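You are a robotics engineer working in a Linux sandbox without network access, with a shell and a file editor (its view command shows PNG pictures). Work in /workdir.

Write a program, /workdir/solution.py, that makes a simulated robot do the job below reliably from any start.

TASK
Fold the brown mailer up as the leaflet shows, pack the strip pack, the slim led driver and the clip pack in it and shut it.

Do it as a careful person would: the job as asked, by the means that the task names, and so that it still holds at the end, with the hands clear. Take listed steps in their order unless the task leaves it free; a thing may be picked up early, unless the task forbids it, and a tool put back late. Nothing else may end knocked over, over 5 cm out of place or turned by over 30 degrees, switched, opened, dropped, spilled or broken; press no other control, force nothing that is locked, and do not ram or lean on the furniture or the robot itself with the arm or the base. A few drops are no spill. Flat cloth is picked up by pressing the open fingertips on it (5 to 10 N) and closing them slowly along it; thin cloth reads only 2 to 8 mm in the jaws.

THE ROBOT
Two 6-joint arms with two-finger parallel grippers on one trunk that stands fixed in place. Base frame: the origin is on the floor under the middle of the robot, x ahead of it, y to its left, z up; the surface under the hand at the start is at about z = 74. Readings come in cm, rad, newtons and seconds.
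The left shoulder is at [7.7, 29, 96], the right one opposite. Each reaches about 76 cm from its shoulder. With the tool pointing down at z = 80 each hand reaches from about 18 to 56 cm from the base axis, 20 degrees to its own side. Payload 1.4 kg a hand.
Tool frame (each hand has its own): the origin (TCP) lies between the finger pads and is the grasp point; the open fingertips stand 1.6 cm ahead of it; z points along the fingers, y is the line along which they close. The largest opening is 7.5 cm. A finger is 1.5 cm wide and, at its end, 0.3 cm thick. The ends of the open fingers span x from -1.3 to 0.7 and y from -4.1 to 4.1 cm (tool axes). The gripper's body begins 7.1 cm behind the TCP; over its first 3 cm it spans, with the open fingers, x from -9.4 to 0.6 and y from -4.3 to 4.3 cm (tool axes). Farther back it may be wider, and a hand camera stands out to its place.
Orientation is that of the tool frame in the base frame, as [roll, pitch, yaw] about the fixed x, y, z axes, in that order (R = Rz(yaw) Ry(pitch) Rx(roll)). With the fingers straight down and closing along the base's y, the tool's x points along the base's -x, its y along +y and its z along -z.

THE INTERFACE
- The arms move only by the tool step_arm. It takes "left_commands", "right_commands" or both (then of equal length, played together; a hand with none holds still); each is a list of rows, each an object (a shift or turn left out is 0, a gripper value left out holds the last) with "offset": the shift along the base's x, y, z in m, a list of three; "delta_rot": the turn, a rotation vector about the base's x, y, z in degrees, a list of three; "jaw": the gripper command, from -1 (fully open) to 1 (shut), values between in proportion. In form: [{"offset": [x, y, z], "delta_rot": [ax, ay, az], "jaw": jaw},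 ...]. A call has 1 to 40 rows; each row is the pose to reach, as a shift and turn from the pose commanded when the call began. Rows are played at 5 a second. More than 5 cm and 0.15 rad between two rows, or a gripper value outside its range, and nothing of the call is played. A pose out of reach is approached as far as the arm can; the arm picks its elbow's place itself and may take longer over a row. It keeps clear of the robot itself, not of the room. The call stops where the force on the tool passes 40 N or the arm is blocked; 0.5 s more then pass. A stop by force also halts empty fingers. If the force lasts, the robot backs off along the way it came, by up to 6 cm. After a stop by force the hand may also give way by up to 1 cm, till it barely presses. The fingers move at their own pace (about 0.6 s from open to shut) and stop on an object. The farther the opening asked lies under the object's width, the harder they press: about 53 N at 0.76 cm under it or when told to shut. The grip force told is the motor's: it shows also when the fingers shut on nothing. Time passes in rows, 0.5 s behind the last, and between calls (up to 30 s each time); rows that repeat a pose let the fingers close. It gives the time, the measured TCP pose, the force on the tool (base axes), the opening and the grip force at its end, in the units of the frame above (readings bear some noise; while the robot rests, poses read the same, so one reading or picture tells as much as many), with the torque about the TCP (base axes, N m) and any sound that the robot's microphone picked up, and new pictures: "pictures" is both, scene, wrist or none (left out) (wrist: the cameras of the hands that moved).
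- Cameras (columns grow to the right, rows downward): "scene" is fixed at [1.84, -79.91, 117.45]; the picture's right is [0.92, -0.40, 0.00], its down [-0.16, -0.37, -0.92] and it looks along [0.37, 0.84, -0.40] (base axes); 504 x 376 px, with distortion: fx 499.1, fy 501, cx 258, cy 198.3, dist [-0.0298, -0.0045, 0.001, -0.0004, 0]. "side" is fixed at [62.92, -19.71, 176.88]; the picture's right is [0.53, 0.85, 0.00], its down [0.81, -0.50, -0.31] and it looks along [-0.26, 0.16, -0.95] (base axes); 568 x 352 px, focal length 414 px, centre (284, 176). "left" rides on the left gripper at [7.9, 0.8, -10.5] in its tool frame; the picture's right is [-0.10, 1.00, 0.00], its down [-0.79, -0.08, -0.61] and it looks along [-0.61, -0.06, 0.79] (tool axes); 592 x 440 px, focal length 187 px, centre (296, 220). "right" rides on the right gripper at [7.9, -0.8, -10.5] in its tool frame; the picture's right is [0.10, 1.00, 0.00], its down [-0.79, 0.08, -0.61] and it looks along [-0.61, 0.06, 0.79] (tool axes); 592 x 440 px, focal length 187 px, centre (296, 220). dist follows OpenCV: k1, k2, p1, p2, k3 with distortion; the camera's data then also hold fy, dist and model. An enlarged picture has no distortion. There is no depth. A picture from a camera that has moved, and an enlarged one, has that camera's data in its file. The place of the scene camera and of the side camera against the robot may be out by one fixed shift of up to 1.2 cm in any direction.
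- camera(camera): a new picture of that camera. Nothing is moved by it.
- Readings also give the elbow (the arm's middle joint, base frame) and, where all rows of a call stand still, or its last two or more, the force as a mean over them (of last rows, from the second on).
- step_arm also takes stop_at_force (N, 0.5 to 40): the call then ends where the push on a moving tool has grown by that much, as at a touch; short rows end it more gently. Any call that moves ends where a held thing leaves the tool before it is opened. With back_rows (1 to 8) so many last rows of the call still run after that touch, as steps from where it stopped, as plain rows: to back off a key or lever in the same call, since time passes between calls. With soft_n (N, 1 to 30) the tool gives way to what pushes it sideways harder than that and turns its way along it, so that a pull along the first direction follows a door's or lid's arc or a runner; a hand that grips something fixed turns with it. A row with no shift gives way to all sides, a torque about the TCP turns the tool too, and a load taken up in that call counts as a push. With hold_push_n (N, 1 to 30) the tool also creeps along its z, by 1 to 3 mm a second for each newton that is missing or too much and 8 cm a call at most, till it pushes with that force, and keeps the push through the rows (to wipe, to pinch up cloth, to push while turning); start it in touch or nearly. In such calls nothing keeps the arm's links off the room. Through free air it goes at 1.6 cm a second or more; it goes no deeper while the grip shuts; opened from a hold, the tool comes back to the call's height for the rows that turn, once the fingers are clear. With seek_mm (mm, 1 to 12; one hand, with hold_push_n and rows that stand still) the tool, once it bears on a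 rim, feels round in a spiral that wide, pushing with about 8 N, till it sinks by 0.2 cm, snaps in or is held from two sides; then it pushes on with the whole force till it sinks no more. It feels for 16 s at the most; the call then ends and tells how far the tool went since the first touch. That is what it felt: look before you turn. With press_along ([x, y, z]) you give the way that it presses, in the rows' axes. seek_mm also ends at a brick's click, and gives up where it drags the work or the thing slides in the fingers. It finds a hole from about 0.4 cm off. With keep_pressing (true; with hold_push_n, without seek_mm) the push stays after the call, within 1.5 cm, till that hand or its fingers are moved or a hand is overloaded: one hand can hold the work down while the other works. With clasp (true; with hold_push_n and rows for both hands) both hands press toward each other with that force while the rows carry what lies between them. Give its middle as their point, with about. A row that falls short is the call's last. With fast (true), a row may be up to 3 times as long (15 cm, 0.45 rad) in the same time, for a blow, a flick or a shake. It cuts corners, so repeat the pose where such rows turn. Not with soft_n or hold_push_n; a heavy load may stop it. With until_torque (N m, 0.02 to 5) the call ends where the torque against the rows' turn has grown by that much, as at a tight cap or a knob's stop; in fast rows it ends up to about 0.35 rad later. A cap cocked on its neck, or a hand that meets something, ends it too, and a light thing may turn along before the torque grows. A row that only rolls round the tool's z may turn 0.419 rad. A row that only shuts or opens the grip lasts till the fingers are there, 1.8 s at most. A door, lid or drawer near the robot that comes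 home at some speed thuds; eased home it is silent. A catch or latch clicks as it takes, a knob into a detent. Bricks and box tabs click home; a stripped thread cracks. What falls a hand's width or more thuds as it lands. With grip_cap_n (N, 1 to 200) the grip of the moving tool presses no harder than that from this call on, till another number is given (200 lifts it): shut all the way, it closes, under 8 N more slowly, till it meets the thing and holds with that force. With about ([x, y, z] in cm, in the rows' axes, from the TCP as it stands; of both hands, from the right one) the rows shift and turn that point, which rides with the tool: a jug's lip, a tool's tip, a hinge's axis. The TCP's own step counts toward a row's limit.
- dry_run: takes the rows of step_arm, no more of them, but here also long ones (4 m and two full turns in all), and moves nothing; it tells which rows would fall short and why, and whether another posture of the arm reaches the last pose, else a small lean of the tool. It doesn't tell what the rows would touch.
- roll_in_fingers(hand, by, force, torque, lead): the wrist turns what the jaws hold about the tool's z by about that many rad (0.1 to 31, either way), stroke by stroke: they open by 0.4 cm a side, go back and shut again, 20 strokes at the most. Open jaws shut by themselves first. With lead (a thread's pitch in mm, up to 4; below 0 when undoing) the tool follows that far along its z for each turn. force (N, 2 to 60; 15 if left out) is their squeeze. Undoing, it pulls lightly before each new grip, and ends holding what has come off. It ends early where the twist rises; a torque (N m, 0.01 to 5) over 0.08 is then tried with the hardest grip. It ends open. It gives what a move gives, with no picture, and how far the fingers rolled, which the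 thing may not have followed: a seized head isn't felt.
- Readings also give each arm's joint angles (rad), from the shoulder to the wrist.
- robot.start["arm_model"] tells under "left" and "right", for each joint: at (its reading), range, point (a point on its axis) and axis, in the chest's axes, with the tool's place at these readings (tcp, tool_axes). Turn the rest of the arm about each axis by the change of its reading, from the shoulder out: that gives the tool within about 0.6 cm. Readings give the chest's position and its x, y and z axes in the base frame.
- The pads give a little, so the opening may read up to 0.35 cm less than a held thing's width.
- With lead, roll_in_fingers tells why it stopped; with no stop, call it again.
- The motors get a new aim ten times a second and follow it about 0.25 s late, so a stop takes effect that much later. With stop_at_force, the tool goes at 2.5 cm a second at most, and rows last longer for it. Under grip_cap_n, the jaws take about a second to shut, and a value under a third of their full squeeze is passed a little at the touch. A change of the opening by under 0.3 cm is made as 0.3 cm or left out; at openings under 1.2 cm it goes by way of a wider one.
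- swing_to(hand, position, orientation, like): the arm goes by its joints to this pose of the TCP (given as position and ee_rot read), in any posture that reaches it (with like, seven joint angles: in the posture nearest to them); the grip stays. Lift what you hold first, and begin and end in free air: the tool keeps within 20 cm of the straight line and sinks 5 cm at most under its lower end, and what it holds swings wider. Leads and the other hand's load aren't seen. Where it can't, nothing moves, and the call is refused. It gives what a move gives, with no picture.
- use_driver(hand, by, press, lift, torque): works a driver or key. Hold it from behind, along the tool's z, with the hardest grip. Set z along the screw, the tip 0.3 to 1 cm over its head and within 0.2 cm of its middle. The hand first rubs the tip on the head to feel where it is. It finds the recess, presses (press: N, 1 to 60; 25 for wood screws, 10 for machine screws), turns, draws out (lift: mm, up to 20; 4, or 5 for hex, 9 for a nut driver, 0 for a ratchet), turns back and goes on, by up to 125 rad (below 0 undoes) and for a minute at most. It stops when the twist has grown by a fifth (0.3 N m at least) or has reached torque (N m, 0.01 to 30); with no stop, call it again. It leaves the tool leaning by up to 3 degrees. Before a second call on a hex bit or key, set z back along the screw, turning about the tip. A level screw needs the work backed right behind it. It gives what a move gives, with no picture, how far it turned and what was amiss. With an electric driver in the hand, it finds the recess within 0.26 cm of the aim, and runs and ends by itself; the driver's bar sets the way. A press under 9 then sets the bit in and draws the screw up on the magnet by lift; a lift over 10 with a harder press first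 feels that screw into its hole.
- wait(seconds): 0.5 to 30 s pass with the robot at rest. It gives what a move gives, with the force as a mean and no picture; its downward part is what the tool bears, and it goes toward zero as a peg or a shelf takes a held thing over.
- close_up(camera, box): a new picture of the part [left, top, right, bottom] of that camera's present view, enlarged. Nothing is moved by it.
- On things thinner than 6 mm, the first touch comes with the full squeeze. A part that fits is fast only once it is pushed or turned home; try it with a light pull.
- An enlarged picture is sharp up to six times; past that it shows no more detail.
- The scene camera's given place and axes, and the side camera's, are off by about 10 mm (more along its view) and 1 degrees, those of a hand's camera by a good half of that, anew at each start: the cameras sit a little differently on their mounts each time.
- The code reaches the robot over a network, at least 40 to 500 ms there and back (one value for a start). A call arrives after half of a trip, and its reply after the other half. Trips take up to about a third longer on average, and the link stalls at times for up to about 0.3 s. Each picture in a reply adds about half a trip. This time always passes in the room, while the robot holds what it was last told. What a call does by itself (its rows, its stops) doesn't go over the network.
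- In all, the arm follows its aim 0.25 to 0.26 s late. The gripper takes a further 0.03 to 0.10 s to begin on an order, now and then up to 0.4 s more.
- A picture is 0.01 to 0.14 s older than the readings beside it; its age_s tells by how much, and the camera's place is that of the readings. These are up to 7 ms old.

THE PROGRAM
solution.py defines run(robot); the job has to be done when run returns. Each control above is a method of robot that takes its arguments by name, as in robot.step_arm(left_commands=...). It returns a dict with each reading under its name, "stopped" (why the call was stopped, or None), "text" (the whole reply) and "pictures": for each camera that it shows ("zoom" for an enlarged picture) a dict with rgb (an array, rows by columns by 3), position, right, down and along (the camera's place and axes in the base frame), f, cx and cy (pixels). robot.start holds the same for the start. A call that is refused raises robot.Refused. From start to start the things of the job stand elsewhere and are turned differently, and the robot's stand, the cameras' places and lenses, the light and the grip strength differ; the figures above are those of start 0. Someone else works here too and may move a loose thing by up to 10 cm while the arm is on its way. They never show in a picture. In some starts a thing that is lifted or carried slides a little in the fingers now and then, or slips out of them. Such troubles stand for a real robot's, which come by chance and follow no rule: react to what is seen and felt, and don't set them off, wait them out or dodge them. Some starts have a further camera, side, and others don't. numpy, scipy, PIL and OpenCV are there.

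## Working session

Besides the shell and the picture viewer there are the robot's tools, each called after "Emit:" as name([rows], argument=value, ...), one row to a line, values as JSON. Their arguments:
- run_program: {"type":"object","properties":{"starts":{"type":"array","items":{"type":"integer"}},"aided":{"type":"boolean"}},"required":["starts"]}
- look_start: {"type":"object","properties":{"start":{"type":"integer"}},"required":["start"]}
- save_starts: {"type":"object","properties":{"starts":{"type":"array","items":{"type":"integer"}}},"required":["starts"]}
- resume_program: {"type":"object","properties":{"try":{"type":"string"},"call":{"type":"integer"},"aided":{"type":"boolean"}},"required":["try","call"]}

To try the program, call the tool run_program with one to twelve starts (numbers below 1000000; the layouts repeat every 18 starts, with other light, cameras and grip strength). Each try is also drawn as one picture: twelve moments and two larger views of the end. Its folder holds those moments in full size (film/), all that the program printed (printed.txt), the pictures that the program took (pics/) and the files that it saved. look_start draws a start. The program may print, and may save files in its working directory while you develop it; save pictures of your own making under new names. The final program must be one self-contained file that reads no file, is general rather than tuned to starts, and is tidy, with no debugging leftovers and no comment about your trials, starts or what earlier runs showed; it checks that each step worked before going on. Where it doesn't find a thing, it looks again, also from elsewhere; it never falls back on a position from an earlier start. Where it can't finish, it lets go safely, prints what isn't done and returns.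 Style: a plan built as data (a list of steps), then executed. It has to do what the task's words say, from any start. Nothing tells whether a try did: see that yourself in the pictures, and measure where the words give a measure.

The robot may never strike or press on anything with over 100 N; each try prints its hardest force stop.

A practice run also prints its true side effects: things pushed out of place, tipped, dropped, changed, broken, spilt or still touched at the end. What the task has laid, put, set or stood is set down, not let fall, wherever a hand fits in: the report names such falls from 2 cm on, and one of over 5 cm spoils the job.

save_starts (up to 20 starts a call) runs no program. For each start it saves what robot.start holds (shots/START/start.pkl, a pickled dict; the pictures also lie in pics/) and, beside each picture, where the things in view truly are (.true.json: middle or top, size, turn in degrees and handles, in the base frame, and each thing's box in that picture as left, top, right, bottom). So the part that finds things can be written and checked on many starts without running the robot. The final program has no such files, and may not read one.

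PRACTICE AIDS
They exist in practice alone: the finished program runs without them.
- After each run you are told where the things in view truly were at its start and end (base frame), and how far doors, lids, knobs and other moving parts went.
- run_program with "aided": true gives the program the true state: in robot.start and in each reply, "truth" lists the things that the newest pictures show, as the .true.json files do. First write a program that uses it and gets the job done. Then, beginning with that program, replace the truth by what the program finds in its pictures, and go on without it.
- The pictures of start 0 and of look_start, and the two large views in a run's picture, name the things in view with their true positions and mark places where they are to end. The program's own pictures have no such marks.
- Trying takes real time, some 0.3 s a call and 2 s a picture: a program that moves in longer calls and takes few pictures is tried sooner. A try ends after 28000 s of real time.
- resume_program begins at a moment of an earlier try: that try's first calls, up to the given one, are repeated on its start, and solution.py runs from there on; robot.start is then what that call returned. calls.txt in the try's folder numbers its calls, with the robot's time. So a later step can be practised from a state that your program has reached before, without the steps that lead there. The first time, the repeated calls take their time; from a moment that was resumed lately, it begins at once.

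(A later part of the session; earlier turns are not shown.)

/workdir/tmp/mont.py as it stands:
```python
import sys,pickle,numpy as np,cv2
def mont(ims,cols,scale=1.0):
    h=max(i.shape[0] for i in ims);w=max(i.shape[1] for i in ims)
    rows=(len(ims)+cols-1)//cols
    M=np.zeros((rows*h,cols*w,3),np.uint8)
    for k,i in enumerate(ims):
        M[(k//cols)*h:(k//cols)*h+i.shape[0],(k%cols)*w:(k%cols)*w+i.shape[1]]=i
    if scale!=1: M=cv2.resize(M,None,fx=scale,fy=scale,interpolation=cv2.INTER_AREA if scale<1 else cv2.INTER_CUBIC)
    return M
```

View /workdir/tmp/a.png

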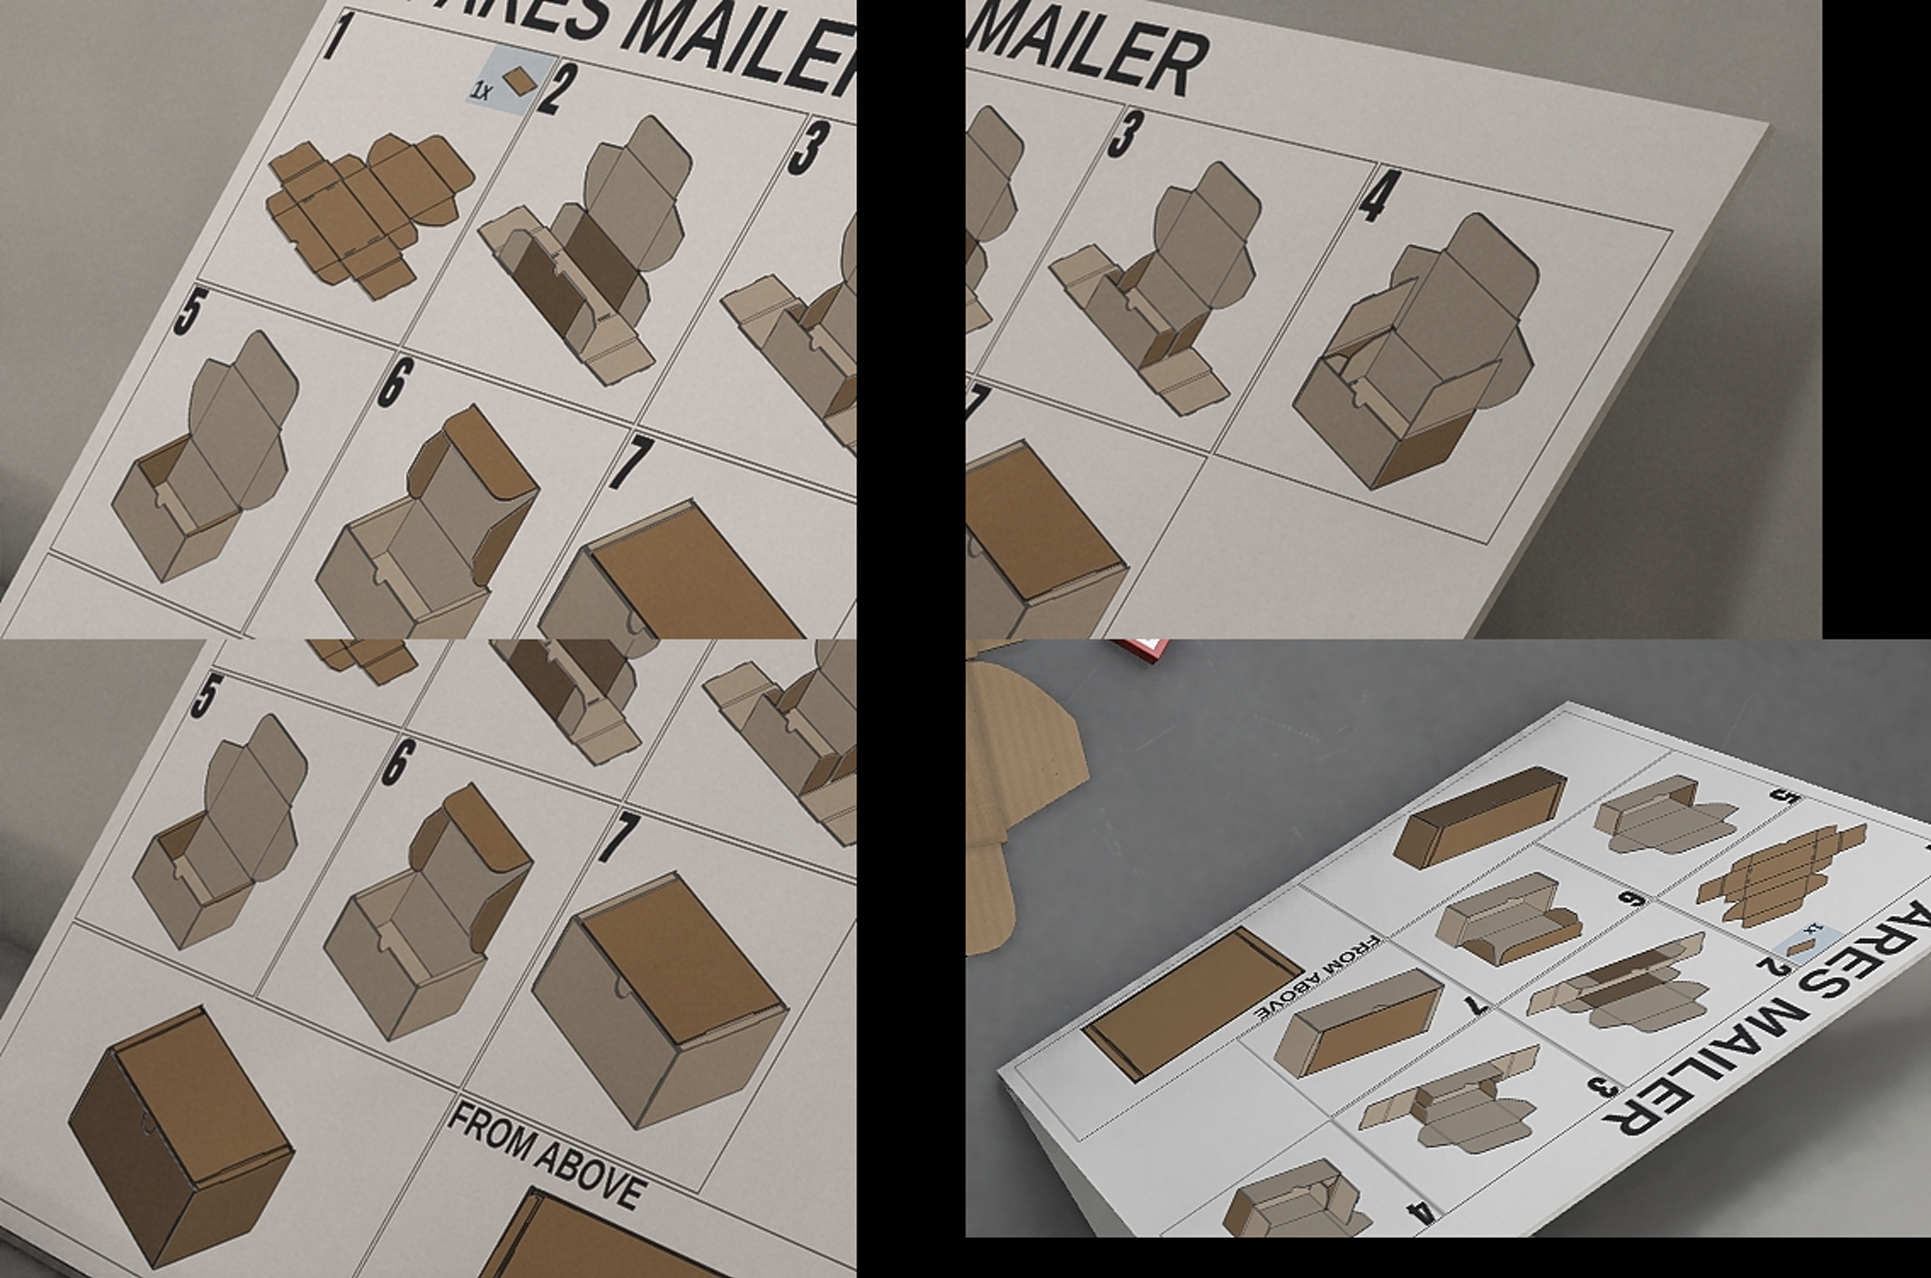

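View /workdir/tmp/b.png

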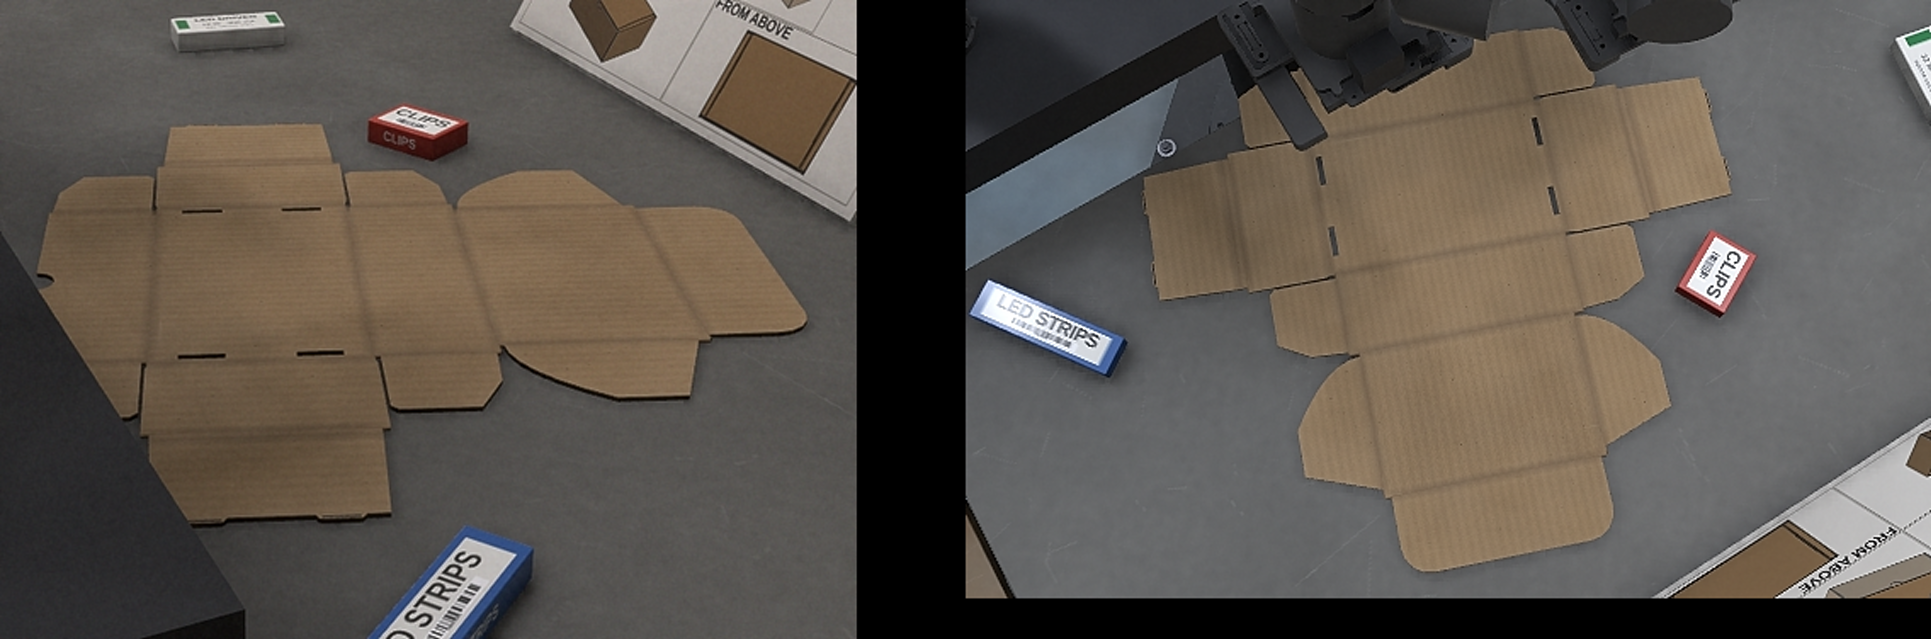

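```bash
cd /workdir; cat > solution.py <<'E'
import numpy as np, cv2, time, os, pickle
def run(robot):
    print(os.getcwd(), os.listdir('.'))
    t=time.time()
    def row(o=(0,0,0),r=(0,0,0),j=None):
        d={'offset':list(o),'delta_rot':list(r)}
        if j is not None: d['jaw']=j
        return d
    n=10
    L=[row((0,0.2*(i+1)/n,0.05*(i+1)/n)) for i in range(n)]
    Rr=[row((0,-0.2*(i+1)/n,0.05*(i+1)/n)) for i in range(n)]
    r=robot.dry_run(left_commands=L,right_commands=Rr); print({k:v for k,v in r.items()})
    r=robot.dry_run(left_commands=[row((1,0,0))]); print({k:v for k,v in r.items()})
    r=robot.step_arm(left_commands=L,right_commands=Rr); print(time.time()-t,{k:v for k,v in r.items() if k not in('pictures',)})
    t=time.time()
    r=robot.wait(seconds=1); print(time.time()-t,r['text'])
    for box in ([185,115,295,215],[285,105,395,205],[225,195,355,300],[180,105,400,305]):
        t=time.time()
        r=robot.close_up(camera='side',box=box); print(time.time()-t,r['text'],[x['name'] for x in r['truth']])
    t=time.time()
    r=robot.step_arm(left_commands=[row(j=1)]*3,pictures='both'); print(time.time()-t,r['text'])
    t=time.time()
    r=robot.step_arm(left_commands=[row(j=1)]*40); print(time.time()-t,r['text'])
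E
```

```text
(no output)
```

Emit:
run_program(starts=[0], aided=true)

```text
start 0: the program ran to its end; ended at 15 s after 10 calls; force stops 0; side effects: none; picture: runs/003_start0/film.png
truly, at the start (base frame, cm): brown mailer middle [33.6, -1.9, 74.1], turned -111.0 degrees; strip pack middle [27.7, -34.5, 74.8], turned 35.0 degrees; brown mailer inside top [34.0, -2.0, 74.3], turned -111.0 degrees; slim led driver middle [47.9, 38.7, 74.9], turned -11.0 degrees; clip pack middle [51.9, 13.1, 74.8], turned -64.0 degrees; brown mailer left front ear middle [29.3, 12.7, 74.1], turned to -0.0 degrees (shut 90.0, open 0.0); brown mailer left outer wall middle [38.3, 10.5, 74.1], turned to -0.0 degrees (shut 90.0, open 0.0); brown mailer left wall top middle [39.6, 13.9, 74.1], turned to 0.0 degrees (shut 90.0, open 0.0); brown mailer left inner wall middle [40.8, 17.3, 74.1], turned to 0.0 degrees (shut 90.0, open 0.0); brown mailer right front ear middle [20.8, -10.0, 74.1], turned to -0.0 degrees (shut 90.0, open 0.0); brown mailer right outer wall middle [28.9, -14.2, 74.1], turned to -0.0 degrees (shut 90.0, open 0.0); brown mailer front wall middle [25.0, 1.4, 74.1], turned to 0.0 degrees (shut 90.0, open 0.0); brown mailer right wall top middle [27.6, -17.7, 74.1], turned to 0.0 degrees (shut 90.0, open 0.0); brown mailer left back ear middle [46.4, 6.2, 74.1], turned to 0.0 degrees (shut 90.0, open 0.0); brown mailer right inner wall middle [26.3, -21.1, 74.1], turned to 0.0 degrees (shut 90.0, open 0.0); brown mailer right back ear middle [37.8, -16.4, 74.1], turned to 0.0 degrees (shut 90.0, open 0.0)
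truly, at the end (base frame, cm): brown mailer middle [33.6, -1.9, 74.1], turned -111.0 degrees; strip pack middle [27.7, -34.5, 74.8], turned 35.0 degrees; brown mailer inside top [34.0, -2.0, 74.3], turned -111.0 degrees; slim led driver middle [47.9, 38.7, 74.9], turned -11.0 degrees; clip pack middle [51.9, 13.1, 74.8], turned -64.0 degrees; brown mailer right inner wall middle [26.3, -21.1, 74.1], turned to 0.0 degrees (shut 90.0, open 0.0); brown mailer right wall top middle [27.6, -17.7, 74.1], turned to 0.0 degrees (shut 90.0, open 0.0); brown mailer right outer wall middle [28.9, -14.2, 74.1], turned to -0.0 degrees (shut 90.0, open 0.0); brown mailer left inner wall middle [40.8, 17.3, 74.1], turned to 0.0 degrees (shut 90.0, open 0.0); brown mailer right back ear middle [37.8, -16.4, 74.1], turned to 0.0 degrees (shut 90.0, open 0.0); brown mailer left front ear middle [29.3, 12.7, 74.1], turned to -0.0 degrees (shut 90.0, open 0.0); brown mailer left wall top middle [39.6, 13.9, 74.1], turned to 0.0 degrees (shut 90.0, open 0.0); brown mailer right front ear middle [20.8, -10.0, 74.1], turned to -0.0 degrees (shut 90.0, open 0.0); brown mailer left outer wall middle [38.3, 10.5, 74.1], turned to -0.0 degrees (shut 90.0, open 0.0); brown mailer right lid wing middle [46.8, -18.8, 74.1], turned to 0.0 degrees (shut 90.0, open 0.0); brown mailer back wall middle [42.2, -5.2, 74.1], turned to -0.0 degrees (shut 90.0, open 0.0)
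truly, parts that move: brown mailer left front ear turns from 90 (shut) to 0 (open) degrees: -0 at the start, -0 to -0 on the way, -0 at the end; brown mailer left outer wall turns from 90 (shut) to 0 (open) degrees: -0 at the start, -0 to -0 on the way, -0 at the end; brown mailer left wall top turns from 90 (shut) to 0 (open) degrees: 0 at the start, 0 to 0 on the way, 0 at the end; brown mailer left inner wall turns from 90 (shut) to 0 (open) degrees: 0 at the start, 0 to 0 on the way, 0 at the end; brown mailer right front ear turns from 90 (shut) to 0 (open) degrees: -0 at the start, -0 to -0 on the way, -0 at the end; brown mailer right outer wall turns from 90 (shut) to 0 (open) degrees: -0 at the start, -0 to -0 on the way, -0 at the end; brown mailer front wall turns from 90 (shut) to 0 (open) degrees: 0 at the start, 0 to 0 on the way, 0 at the end; brown mailer right wall top turns from 90 (shut) to 0 (open) degrees: 0 at the start, 0 to 0 on the way, 0 at the end
nner wall', 'brown mailer right wall top', 'brown mailer right outer wall', 'brown mailer left inner wall', 'brown mailer right back ear', 'brown mailer left front ear', 'brown mailer left wall top', 'brown mailer right front ear', 'brown mailer left outer wall', 'brown mailer right lid wing', 'brown mailer back wall']
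0.4659132957458496 1.76 times; it has an f, cx and cy of its own ['brown mailer', 'strip pack', 'brown mailer inside', 'slim led driver', 'clip pack', 'brown mailer right inner wall', 'brown mailer right wall top', 'brown mailer right outer wall', 'brown mailer left inner wall', 'brown mailer right back ear', 'brown mailer left front ear', 'brown mailer left wall top', 'brown mailer right front ear', 'brown mailer left outer wall', 'brown mailer right lid wing', 'brown mailer back wall']
2.0108561515808105 clock: 6.6
left_position: [31.13, 32.22, 100.13]
left_ee_rot: [-3.136, 0.003, 3.138]
left_force: [-1.2, -1.2, -0.6]
left_mean force: [-2.07, -0.51, -1.27]
left_ft_torque: [0.01, -0.02, 0.01]
left_width: 0.0
left_grasp_force: 37.3
left_joint angles: [-0.077, 0.091, 0.0, 1.646, 1.403, 1.566, -0.08]
left_elbow: [10.4, 30.31, 122.3]
right_position: [26.47, -26.88, 102.28]
right_ee_rot: [3.141, 0.002, 3.141]
right_force: [-0.7, 0.2, -1.8]
right_mean force: [-0.13, 0.07, -1.07]
right_ft_torque: [-0.03, -0.02, -0.01]
right_width: 7.5
right_grasp_force: 0.0
right_joint angles: [0.126, -0.073, 0.0, 1.724, 1.487, 1.571, 0.126]
right_elbow: [6.11, -29.98, 122.3]
left joints allow a turn about the tool's z of: [2.094, -2.269]
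chest position: [0.01, -0.0, 96.02]
chest axes: [[1.0, 0.0, 0.0], [0.0, 1.0, 0.0], [0.0, 0.0, 1.0]]
4.3890790939331055 clock: 15.4
left_position: [31.15, 32.22, 100.14]
left_ee_rot: [-3.136, 0.003, 3.14]
left_force: [-0.8, -0.6, -0.3]
left_mean force: [-1.58, -0.48, -0.81]
left_ft_torque: [0.02, -0.01, -0.01]
left_width: 0.0
left_grasp_force: 36.2
left_joint angles: [-0.079, 0.091, 0.0, 1.644, 1.403, 1.566, -0.08]
left_elbow: [10.4, 30.31, 122.3]
right_position: [26.48, -26.87, 102.3]
right_ee_rot: [3.141, 0.003, 3.141]
right_force: [0.0, -0.8, -0.9]
right_mean force: [-0.12, -0.02, -0.7]
right_ft_torque: [-0.03, -0.03, -0.04]
right_width: 7.5
right_grasp_force: 0.1
right_joint angles: [0.126, -0.073, 0.0, 1.724, 1.487, 1.571, 0.126]
right_elbow: [6.11, -29.98, 122.3]
left joints allow a turn about the tool's z of: [2.094, -2.269]
chest position: [0.01, -0.0, 96.02]
chest axes: [[1.0, 0.0, 0.0], [0.0, 1.0, 0.0], [0.0, 0.0, 1.0]]
```

```bash
cd /workdir; cut -c1-1500 runs/003_start0/printed.txt | head -30; ls runs/003_start0/pics runs/003_start0; python3 - <<'E'
import sys;sys.path.insert(0,'tmp')
from mont import *
import glob
ims=[cv2.imread(f) for f in sorted(glob.glob('runs/003_start0/pics/*zoom.png'))]
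cv2.imwrite('tmp/a.png',mont(ims,2,1.5))
E
```

```text
/workdir/runs/003_start0 ['.link', 'solution.py', 'printed.txt', 'pics']
{'stopped': None, 'text': 'every row is in reach', 'every row is in reach': '', 'truth': [{'name': 'brown mailer', 'centre': [33.6, -1.9, 74.1], 'size': [19.6, 11.8, 0.3], 'yaw': -111.0, 'tilt': 0, 'foot_top_z': [74.0, 74.3]}, {'name': 'strip pack', 'centre': [27.7, -34.5, 74.8], 'size': [12.2, 3.2, 1.6], 'yaw': 35.0, 'tilt': 0, 'foot_top_z': [74.0, 75.6]}, {'name': 'brown mailer inside', 'top': [34.0, -2.0, 74.3], 'size': [15.2, 9.1], 'yaw': -111.0}, {'name': 'slim led driver', 'centre': [47.9, 38.7, 74.9], 'size': [8.8, 3.8, 1.8], 'yaw': -11.0, 'tilt': 0, 'foot_top_z': [74.0, 75.8]}, {'name': 'clip pack', 'centre': [51.9, 13.1, 74.8], 'size': [5.6, 4.2, 1.7], 'yaw': -64.0, 'tilt': 0, 'foot_top_z': [74.0, 75.7]}, {'name': 'brown mailer left front ear', 'centre': [29.3, 12.7, 74.1], 'handles': [[30.4, 14.5, 74.1]], 'moves': 'turns', 'axis': [0.94, -0.35, 0.0], 'pivot': [28.2, 10.3, 74.1], 'now': -0.0, 'shut_open': [90.0, 0.0]}, {'name': 'brown mailer left outer wall', 'centre': [38.3, 10.5, 74.1], 'moves': 'turns', 'axis': [0.94, -0.35, 0.0], 'pivot': [37.1, 7.3, 74.1], 'now': -0.0, 'shut_open': [90.0, 0.0]}, {'name': 'brown mailer left wall top', 'centre': [39.6, 13.9, 74.1], 'moves': 'turns', 'axis': [0.94, -0.35, 0.0], 'pivot': [39.4, 13.6, 74.1], 'now': 0.0, 'shut_open': [90.0, 0.0]}, {'name': 'brown mailer left inner wall', 'centre': [40.8, 17.3, 74.1], 'handles': [[41.7, 19.7, 74.1]], 'moves': 'turns', 'axis': [0.94, -0.35, 0.0], 'pivot': [39.7, 14.2, 74.1], 'now': 0.0,
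{'stopped': None, 'text': 'left hand would fall short: row 1 (row 1: joint 4 at its end (1 is at the shoulder); short by 87.0 cm and 0.0 rad; no clear posture reaches the last pose from here)', 'left hand would fall short': 'row 1 (row 1: joint 4 at its end (1 is at the shoulder); short by 87.0 cm and 0.0 rad; no clear posture reaches the last pose from here)', 'truth': [{'name': 'brown mailer', 'centre': [33.6, -1.9, 74.1], 'size': [19.6, 11.8, 0.3], 'yaw': -111.0, 'tilt': 0, 'foot_top_z': [74.0, 74.3]}, {'name': 'strip pack', 'centre': [27.7, -34.5, 74.8], 'size': [12.2, 3.2, 1.6], 'yaw': 35.0, 'tilt': 0, 'foot_top_z': [74.0, 75.6]}, {'name': 'brown mailer inside', 'top': [34.0, -2.0, 74.3], 'size': [15.2, 9.1], 'yaw': -111.0}, {'name': 'slim led driver', 'centre': [47.9, 38.7, 74.9], 'size': [8.8, 3.8, 1.8], 'yaw': -11.0, 'tilt': 0, 'foot_top_z': [74.0, 75.8]}, {'name': 'clip pack', 'centre': [51.9, 13.1, 74.8], 'size': [5.6, 4.2, 1.7], 'yaw': -64.0, 'tilt': 0, 'foot_top_z': [74.0, 75.7]}, {'name': 'brown mailer left front ear', 'centre': [29.3, 12.7, 74.1], 'handles': [[30.4, 14.5, 74.1]], 'moves': 'turns', 'axis': [0.94, -0.35, 0.0], 'pivot': [28.2, 10.3, 74.1], 'now': -0.0, 'shut_open': [90.0, 0.0]}, {'name': 'brown mailer left outer wall', 'centre': [38.3, 10.5, 74.1], 'moves': 'turns', 'axis': [0.94, -0.35, 0.0], 'pivot': [37.1, 7.3, 74.1], 'now': -0.0, 'shut_open': [90.0, 0.0]}, {'name': 'brown mailer left wall top', 'centre': [39.6, 13.9, 74.1], 'moves': 'turns', 'a
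1.808161973953247 {'stopped': None, 'text': "clock: 2.8\nleft_position: [31.11, 32.23, 100.14]\nleft_ee_rot: [3.14, 0.004, -3.142]\nleft_force: [-2.1, 0.0, -1.8]\nleft_ft_torque: [0.01, -0.07, 0.03]\nleft_width: 7.5\nleft_grasp_force: 0.1\nleft_joint angles: [-0.075, 0.091, 0.0, 1.646, 1.403, 1.573, -0.075]\nleft_elbow: [10.4, 30.31, 122.3]\nright_position: [26.45, -26.88, 102.26]\nright_ee_rot: [3.141, 0.002, 3.141]\nright_force: [-1.4, 0.2, -2.1]\nright_ft_torque: [-0.01, -0.05, -0.02]\nright_width: 7.5\nright_grasp_force: 0.0\nright_joint angles: [0.126, -0.072, 0.0, 1.726, 1.487, 1.571, 0.126]\nright_elbow: [6.11, -29.98, 122.3]\nleft joints allow a turn about the tool's z of: [2.094, -2.269]\nright joints allow a turn about the tool's z of: [1.92, -2.269]\nchest position: [0.01, -0.0, 96.02]\nchest axes: [[1.0, 0.0, 0.0], [0.0, 1.0, 0.0], [0.0, 0.0, 1.0]]", 'clock': 2.8, 'left_position': [31.11, 32.23, 100.14], 'left_ee_rot': [3.14, 0.004, -3.142], 'left_force': [-2.1, 0.0, -1.8], 'left_ft_torque': [0.01, -0.07, 0.03], 'left_width': 7.5, 'left_grasp_force': 0.1, 'left_joint angles': [-0.075, 0.091, 0.0, 1.646, 1.403, 1.573, -0.075], 'left_elbow': [10.4, 30.31, 122.3], 'right_position': [26.45, -26.88, 102.26], 'right_ee_rot': [3.141, 0.002, 3.141], 'right_force': [-1.4, 0.2, -2.1], 'right_ft_torque': [-0.01, -0.05, -0.02], 'right_width': 7.5, 'right_grasp_force': 0.0, 'right_joint angles': [0.126, -0.072, 0.0, 1.726, 1.487, 1.571, 0.126], 'right_elbow': [6.11, -29.98, 12
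0.912196159362793 clock: 4.4
left_position: [31.12, 32.23, 100.14]
left_ee_rot: [3.14, 0.004, -3.142]
left_force: [-2.6, 0.2, -2.3]
left_mean force: [-1.59, -0.32, -1.19]
left_ft_torque: [0.05, -0.02, 0.05]
left_width: 7.5
left_grasp_force: 0.0
left_joint angles: [-0.075, 0.091, 0.0, 1.646, 1.403, 1.571, -0.075]
left_elbow: [10.4, 30.31, 122.3]
right_position: [26.47, -26.88, 102.27]
right_ee_rot: [3.141, 0.002, 3.141]
right_force: [-0.9, -0.2, -1.1]
right_mean force: [-0.59, 0.16, -1.4]
right_ft_torque: [-0.03, -0.02, -0.02]
right_width: 7.5
right_grasp_force: 0.2
right_joint angles: [0.124, -0.072, 0.0, 1.726, 1.487, 1.571, 0.126]
right_elbow: [6.11, -29.98, 122.3]
chest position: [0.01, -0.0, 96.02]
chest axes: [[1.0, 0.0, 0.0], [0.0, 1.0, 0.0], [0.0, 0.0, 1.0]]
0.5505118370056152 3.52 times; it has an f, cx and cy of its own ['brown mailer', 'strip pack', 'brown mailer inside', 'slim led driver', 'clip pack', 'brown mailer right inner wall', 'brown mailer right wall top', 'brown mailer right outer wall', 'brown mailer left inner wall', 'brown mailer right back ear', 'brown mailer left front ear', 'brown mailer left wall top', 'brown mailer right front ear', 'brown mailer left outer wall', 'brown mailer right lid wing', 'brown mailer back wall']
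0.4163937568664551 3.52 times; it has an f, cx and cy of its own ['brown mailer', 'strip pack', 'brown mailer inside', 'slim led driver', 'clip pack', 'brown mailer right inner wall', 'brown mailer right wall top', 'brown mailer right outer wall', 'brown mailer left inner wall', 'brown mailer right back ear', 'brown mailer left front ear', 'brown mailer left wall top', 'brown mailer right front ear', 'brown mailer left outer wall', 'brown mailer right lid wing', 'brown mailer back wall']
0.391815185546875 3.35 times; it has an f, cx and cy of its own ['brown mailer', 'strip pack', 'brown mailer inside', 'slim led driver', 'clip pack', 'brown mailer right inner wall', 'brown mailer right wall top', 'brown mailer right outer wall', 'brown mailer left inner wall', 'brown mailer right back ear', 'brown mailer left front ear', 'brown mailer left wall top', 'brown mailer right front ear', 'brown mailer left outer wall', 'brown mailer right lid wing', 'brown mailer back wall']
0.4659132957458496 1.76 times; it has an f, cx and cy of its own ['brown mailer', 'strip pack', 'brown mailer inside', 'slim led driver', 'clip pack', 'brown mailer right inner wall', 'brown mailer right wall top', 'brown mailer right outer wall', 'brown mailer left inner wall', 'brown mailer right back ear', 'brown mailer left front ear', 'brown mailer left wall top', 'brown mailer right front ear', 'brown mailer left outer wall', 'brown mailer right lid wing', 'brown mailer back wall']
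2.0108561515808105 clock: 6.6
runs/003_start0:
calls.txt
film
film.png
pics
printed.txt
solution.py

runs/003_start0/pics:
000_left.json
000_left.png
000_right.json
000_right.png
000_scene.json
000_scene.png
000_side.json
000_side.png
005_zoom.json
005_zoom.png
006_zoom.json
006_zoom.png
007_zoom.json
007_zoom.png
008_zoom.json
008_zoom.png
009_left.json
009_left.png
009_scene.json
009_scene.png
```

View /workdir/tmp/a.png

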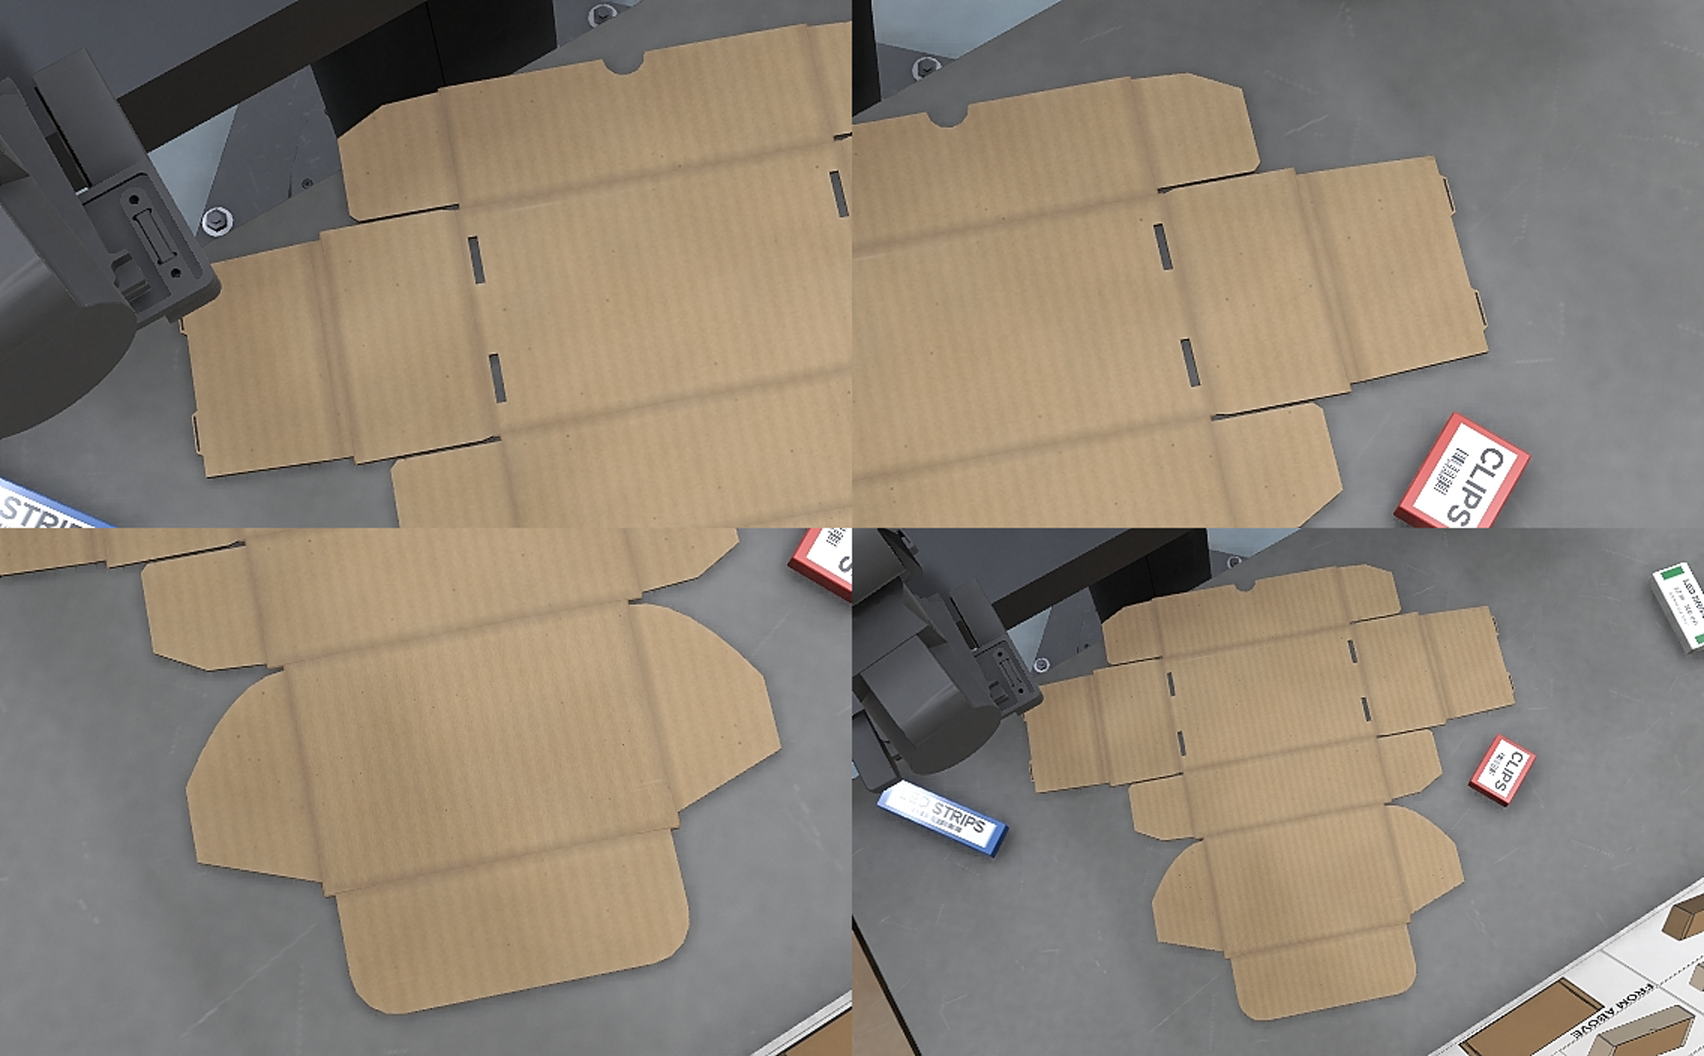

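```bash
cd /workdir; cat > tmp/rect.py <<'E'
import json,cv2,numpy as np
def load(p):
    c=json.load(open(p+'.json')); c['bgr']=cv2.imread(p+'.png'); return c
def proj(c,P):
    d=P-np.array(c['position']); z=d@np.array(c['along'])
    return np.stack([c['cx']+c['f']*(d@np.array(c['right']))/z,c['cy']+c.get('fy',c['f'])*(d@np.array(c['down']))/z],-1)
def rect(c,cen,yaw,ur,vr,S,z=74.3):
    a=np.radians(yaw+90); U=np.array([np.cos(a),np.sin(a),0]);V=np.array([-np.sin(a),np.cos(a),0])
    u=np.arange(ur[1],ur[0],-1/S); v=np.arange(vr[1],vr[0],-1/S)
    P=np.array([cen[0],cen[1],z])+u[:,None,None]*U+v[None,:,None]*V
    m=proj(c,P).astype(np.float32)-0.5
    return cv2.remap(c['bgr'],m[...,0],m[...,1],cv2.INTER_CUBIC)
def grid(im,ur,vr,S):
    for u in range(int(np.ceil(ur[0])),int(ur[1])+1):
        y=int(round((ur[1]-u)*S))
        for v in range(int(np.ceil(vr[0])),int(vr[1])+1):
            x=int(round((vr[1]-v)*S)); cv2.circle(im,(x,y),1 if (u%5 or v%5) else 3,(255,0,0),-1)
        cv2.putText(im,str(u),(0,y+4),0,0.4,(0,255,255),1)
    for v in range(int(np.ceil(vr[0])),int(vr[1])+1):
        cv2.putText(im,str(v),(int((vr[1]-v)*S)-6,12),0,0.4,(0,255,255),1)
    return im
if __name__=='__main__':
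    c=load('runs/003_start0/pics/008_zoom')
    ur=(-15,33);vr=(-26,26);S=30
    cv2.imwrite('tmp/a.png',grid(rect(c,(33.6,-1.9),-110.7,ur,vr,S),ur,vr,S))
E
python3 tmp/rect.py
```

```text
(no output)
```

View /workdir/tmp/a.png

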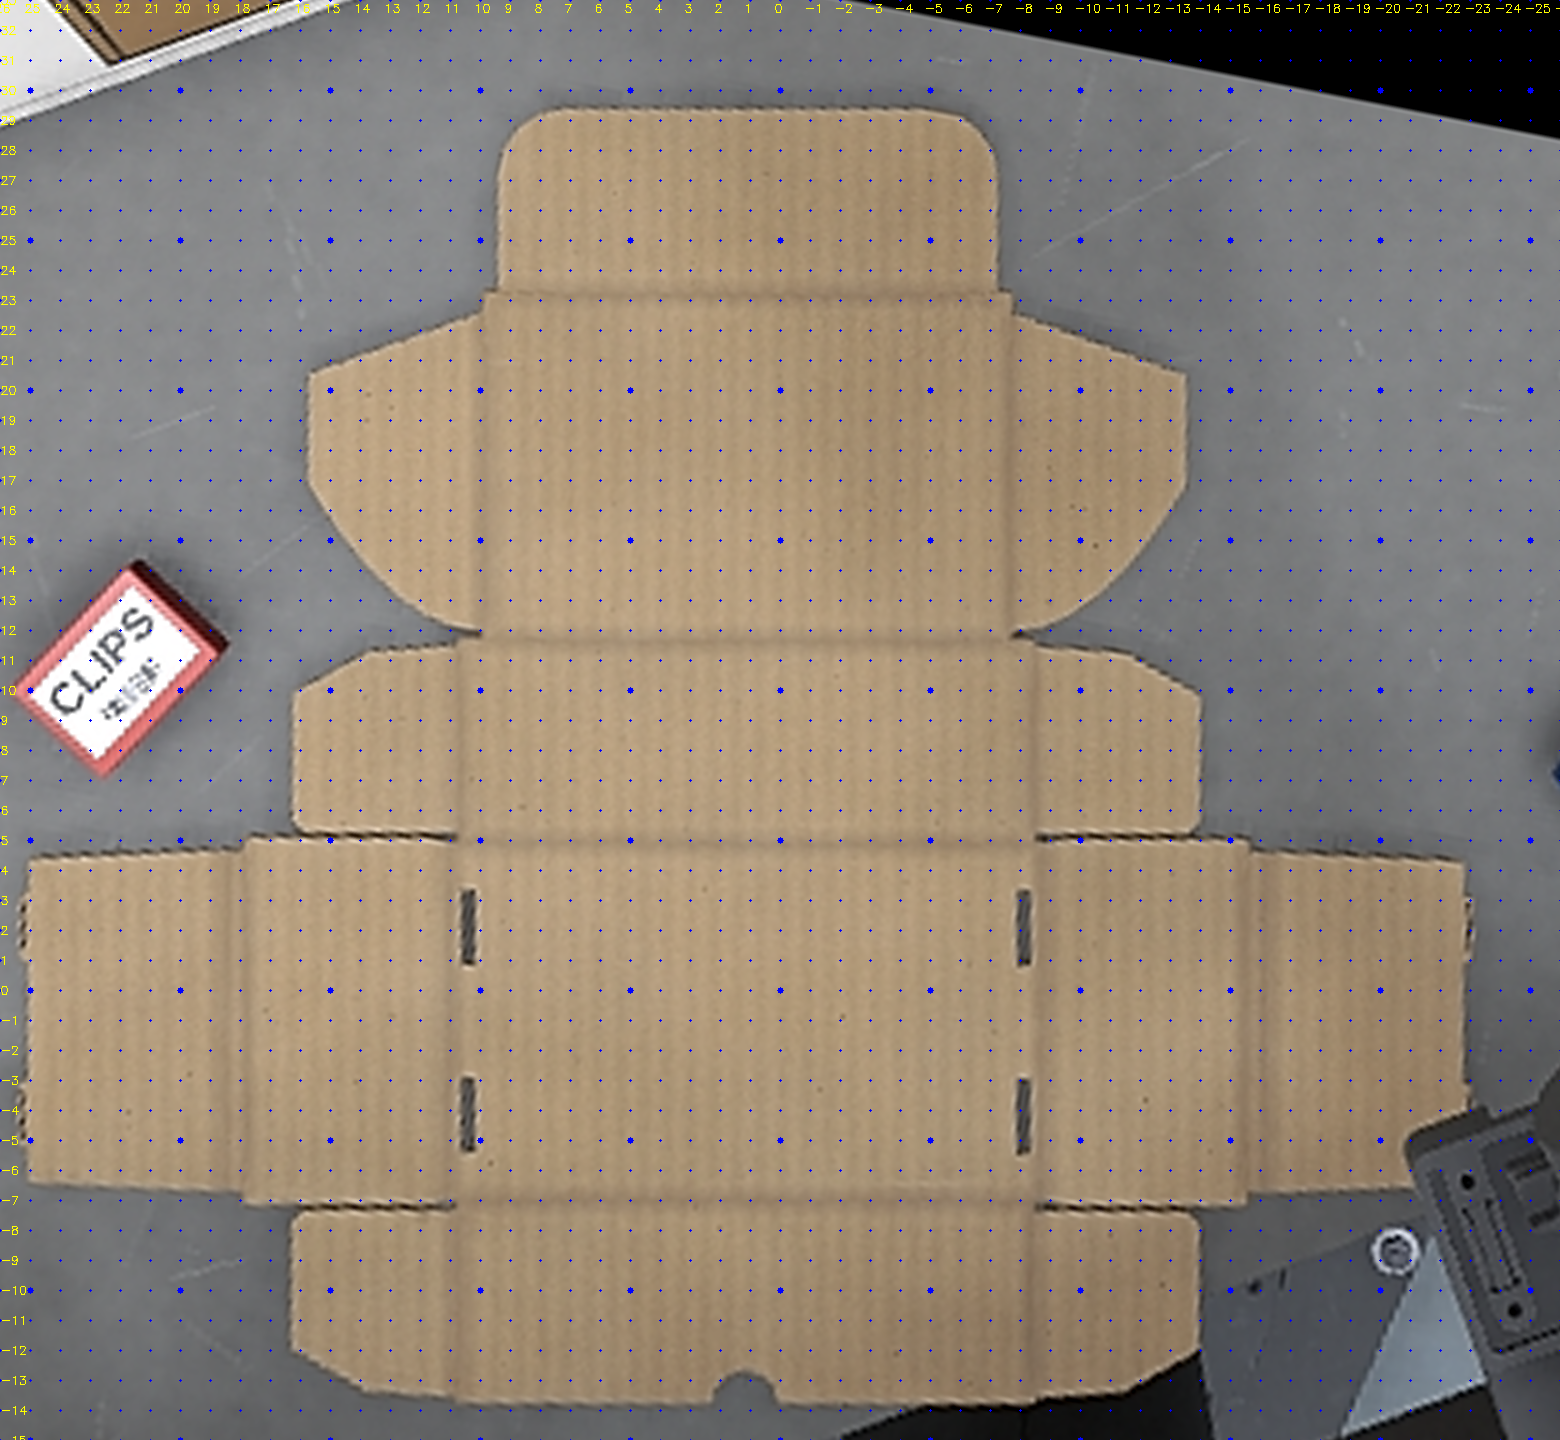

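```bash
cd /workdir; python3 - <<'E'
import json,glob,numpy as np,collections
acc=collections.defaultdict(list)
for s in range(18):
    T={}
    for f in glob.glob(f'shots/{s}/pics/*.true.json'):
        for t in json.load(open(f))['things']: T[t['name']]=t
    c=np.array(T['brown mailer']['centre'][:2])
    l=np.array(T['brown mailer left inner wall']['handles'][0][:2]) if 'brown mailer left inner wall' in T else None
    r=np.array(T['brown mailer right inner wall']['handles'][0][:2]) if 'brown mailer right inner wall' in T else None
    if l is None or r is None:
        a=np.radians(T['brown mailer']['yaw']+90); V=np.array([-np.sin(a),np.cos(a)])
    else:
        V=(l-r)/np.linalg.norm(l-r); c=(c+l+r)/3
    U=np.array([V[1],-V[0]])
    for n,t in T.items():
        if not n.startswith('brown mailer '): continue
        for k in ('centre','pivot','handles','top'):
            if k in t:
                p=np.array(t[k]).reshape(-1,3)[0]
                acc[(n,k)].append([(p[:2]-c)@U,(p[:2]-c)@V,p[2]])
for k in sorted(acc): a=np.array(acc[k]); print(k,len(a),a.mean(0).round(2),a.std(0).round(2))
E
```

```text
('brown mailer back wall', 'centre') 15 [9.27e+00 2.00e-02 7.41e+01] [0.04 0.03 0.  ]
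('brown mailer back wall', 'pivot') 15 [5.90e+00 2.00e-02 7.41e+01] [0.04 0.04 0.  ]
('brown mailer front wall', 'centre') 15 [-9.20e+00  1.00e-02  7.41e+01] [0.04 0.05 0.  ]
('brown mailer front wall', 'pivot') 15 [-5.89e+00  1.00e-02  7.41e+01] [0.04 0.02 0.  ]
('brown mailer inside', 'top') 18 [4.00e-01 1.00e-02 7.43e+01] [0.03 0.04 0.  ]
('brown mailer left back ear', 'centre') 9 [ 9.1  12.13 74.1 ] [0.04 0.04 0.  ]
('brown mailer left back ear', 'handles') 9 [ 8.7  14.19 74.1 ] [0.05 0.05 0.  ]
('brown mailer left back ear', 'pivot') 9 [ 9.33  9.51 74.1 ] [0.04 0.05 0.  ]
('brown mailer left front ear', 'centre') 17 [-9.13 12.12 74.1 ] [0.04 0.04 0.  ]
('brown mailer left front ear', 'handles') 17 [-8.74 14.19 74.1 ] [0.05 0.04 0.  ]
('brown mailer left front ear', 'pivot') 17 [-9.32  9.49 74.1 ] [0.04 0.05 0.  ]
('brown mailer left inner wall', 'centre') 16 [-2.000e-02  2.052e+01  7.410e+01] [0.06 0.03 0.  ]
('brown mailer left inner wall', 'handles') 16 [-1.000e-02  2.305e+01  7.410e+01] [0.05 0.02 0.  ]
('brown mailer left inner wall', 'pivot') 16 [-2.000e-02  1.721e+01  7.410e+01] [0.06 0.02 0.  ]
('brown mailer left lid wing', 'centre') 2 [18.33 11.27 74.1 ] [0.03 0.13 0.  ]
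('brown mailer left lid wing', 'handles') 2 [19.49 13.79 74.1 ] [0.03 0.06 0.  ]
('brown mailer left lid wing', 'pivot') 2 [18.17  8.79 74.1 ] [0.01 0.08 0.  ]
('brown mailer left outer wall', 'centre') 16 [1.00e-02 1.32e+01 7.41e+01] [0.05 0.04 0.  ]
('brown mailer left outer wall', 'pivot') 16 [-1.00e-02  9.84e+00  7.41e+01] [0.04 0.04 0.  ]
('brown mailer left wall top', 'centre') 16 [-1.000e-02  1.688e+01  7.410e+01] [0.06 0.02 0.  ]
('brown mailer left wall top', 'pivot') 16 [-2.000e-02  1.652e+01  7.410e+01] [0.03 0.03 0.  ]
('brown mailer lid', 'centre') 1 [1.837e+01 4.000e-02 7.410e+01] [0. 0. 0.]
('brown mailer lid', 'pivot') 1 [12.66  0.13 74.1 ] [0. 0. 0.]
('brown mailer right back ear', 'centre') 16 [  9.13 -12.11  74.1 ] [0.05 0.03 0.  ]
('brown mailer right back ear', 'handles') 16 [  8.74 -14.17  74.1 ] [0.07 0.03 0.  ]
('brown mailer right back ear', 'pivot') 16 [ 9.34 -9.48 74.1 ] [0.05 0.04 0.  ]
('brown mailer right front ear', 'centre') 16 [ -9.1  -12.14  74.1 ] [0.07 0.05 0.  ]
('brown mailer right front ear', 'handles') 16 [ -8.71 -14.2   74.1 ] [0.05 0.03 0.  ]
('brown mailer right front ear', 'pivot') 16 [-9.3  -9.49 74.1 ] [0.05 0.05 0.  ]
('brown mailer right inner wall', 'centre') 14 [ 2.000e-02 -2.052e+01  7.410e+01] [0.03 0.04 0.  ]
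('brown mailer right inner wall', 'handles') 14 [ 2.000e-02 -2.304e+01  7.410e+01] [0.05 0.02 0.  ]
('brown mailer right inner wall', 'pivot') 14 [ 1.000e-02 -1.721e+01  7.410e+01] [0.05 0.03 0.  ]
('brown mailer right lid wing', 'centre') 6 [ 18.42 -11.16  74.1 ] [0.05 0.05 0.  ]
('brown mailer right lid wing', 'handles') 6 [ 19.57 -13.68  74.1 ] [0.07 0.07 0.  ]
('brown mailer right lid wing', 'pivot') 6 [18.21 -8.67 74.1 ] [0.06 0.04 0.  ]
('brown mailer right outer wall', 'centre') 18 [ 2.000e-02 -1.319e+01  7.410e+01] [0.06 0.03 0.  ]
('brown mailer right outer wall', 'pivot') 18 [ 2.00e-02 -9.83e+00  7.41e+01] [0.06 0.03 0.  ]
('brown mailer right wall top', 'centre') 18 [ 2.000e-02 -1.689e+01  7.410e+01] [0.06 0.03 0.  ]
('brown mailer right wall top', 'pivot') 18 [ 1.000e-02 -1.654e+01  7.410e+01] [0.07 0.03 0.  ]
```

```bash
cd /workdir; python3 - <<'E'
import sys;sys.path.insert(0,'tmp')
from rect import *
a=np.radians(-20.7);U=np.array([np.cos(a),np.sin(a)]);V=np.array([-np.sin(a),np.cos(a)])
cen=np.array([33.6,-1.9])-1.03*U+1.13*V
c=load('runs/003_start0/pics/006_zoom')
ur=(-14,14);vr=(-2,26);S=50
cv2.imwrite('tmp/a.png',grid(rect(c,cen,-110.7,ur,vr,S),ur,vr,S))
c=load('runs/003_start0/pics/007_zoom')
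ur=(8,32);vr=(-17,17);S=45
cv2.imwrite('tmp/b.png',grid(rect(c,cen,-110.7,ur,vr,S),ur,vr,S))
E
```

```text
(no output)
```

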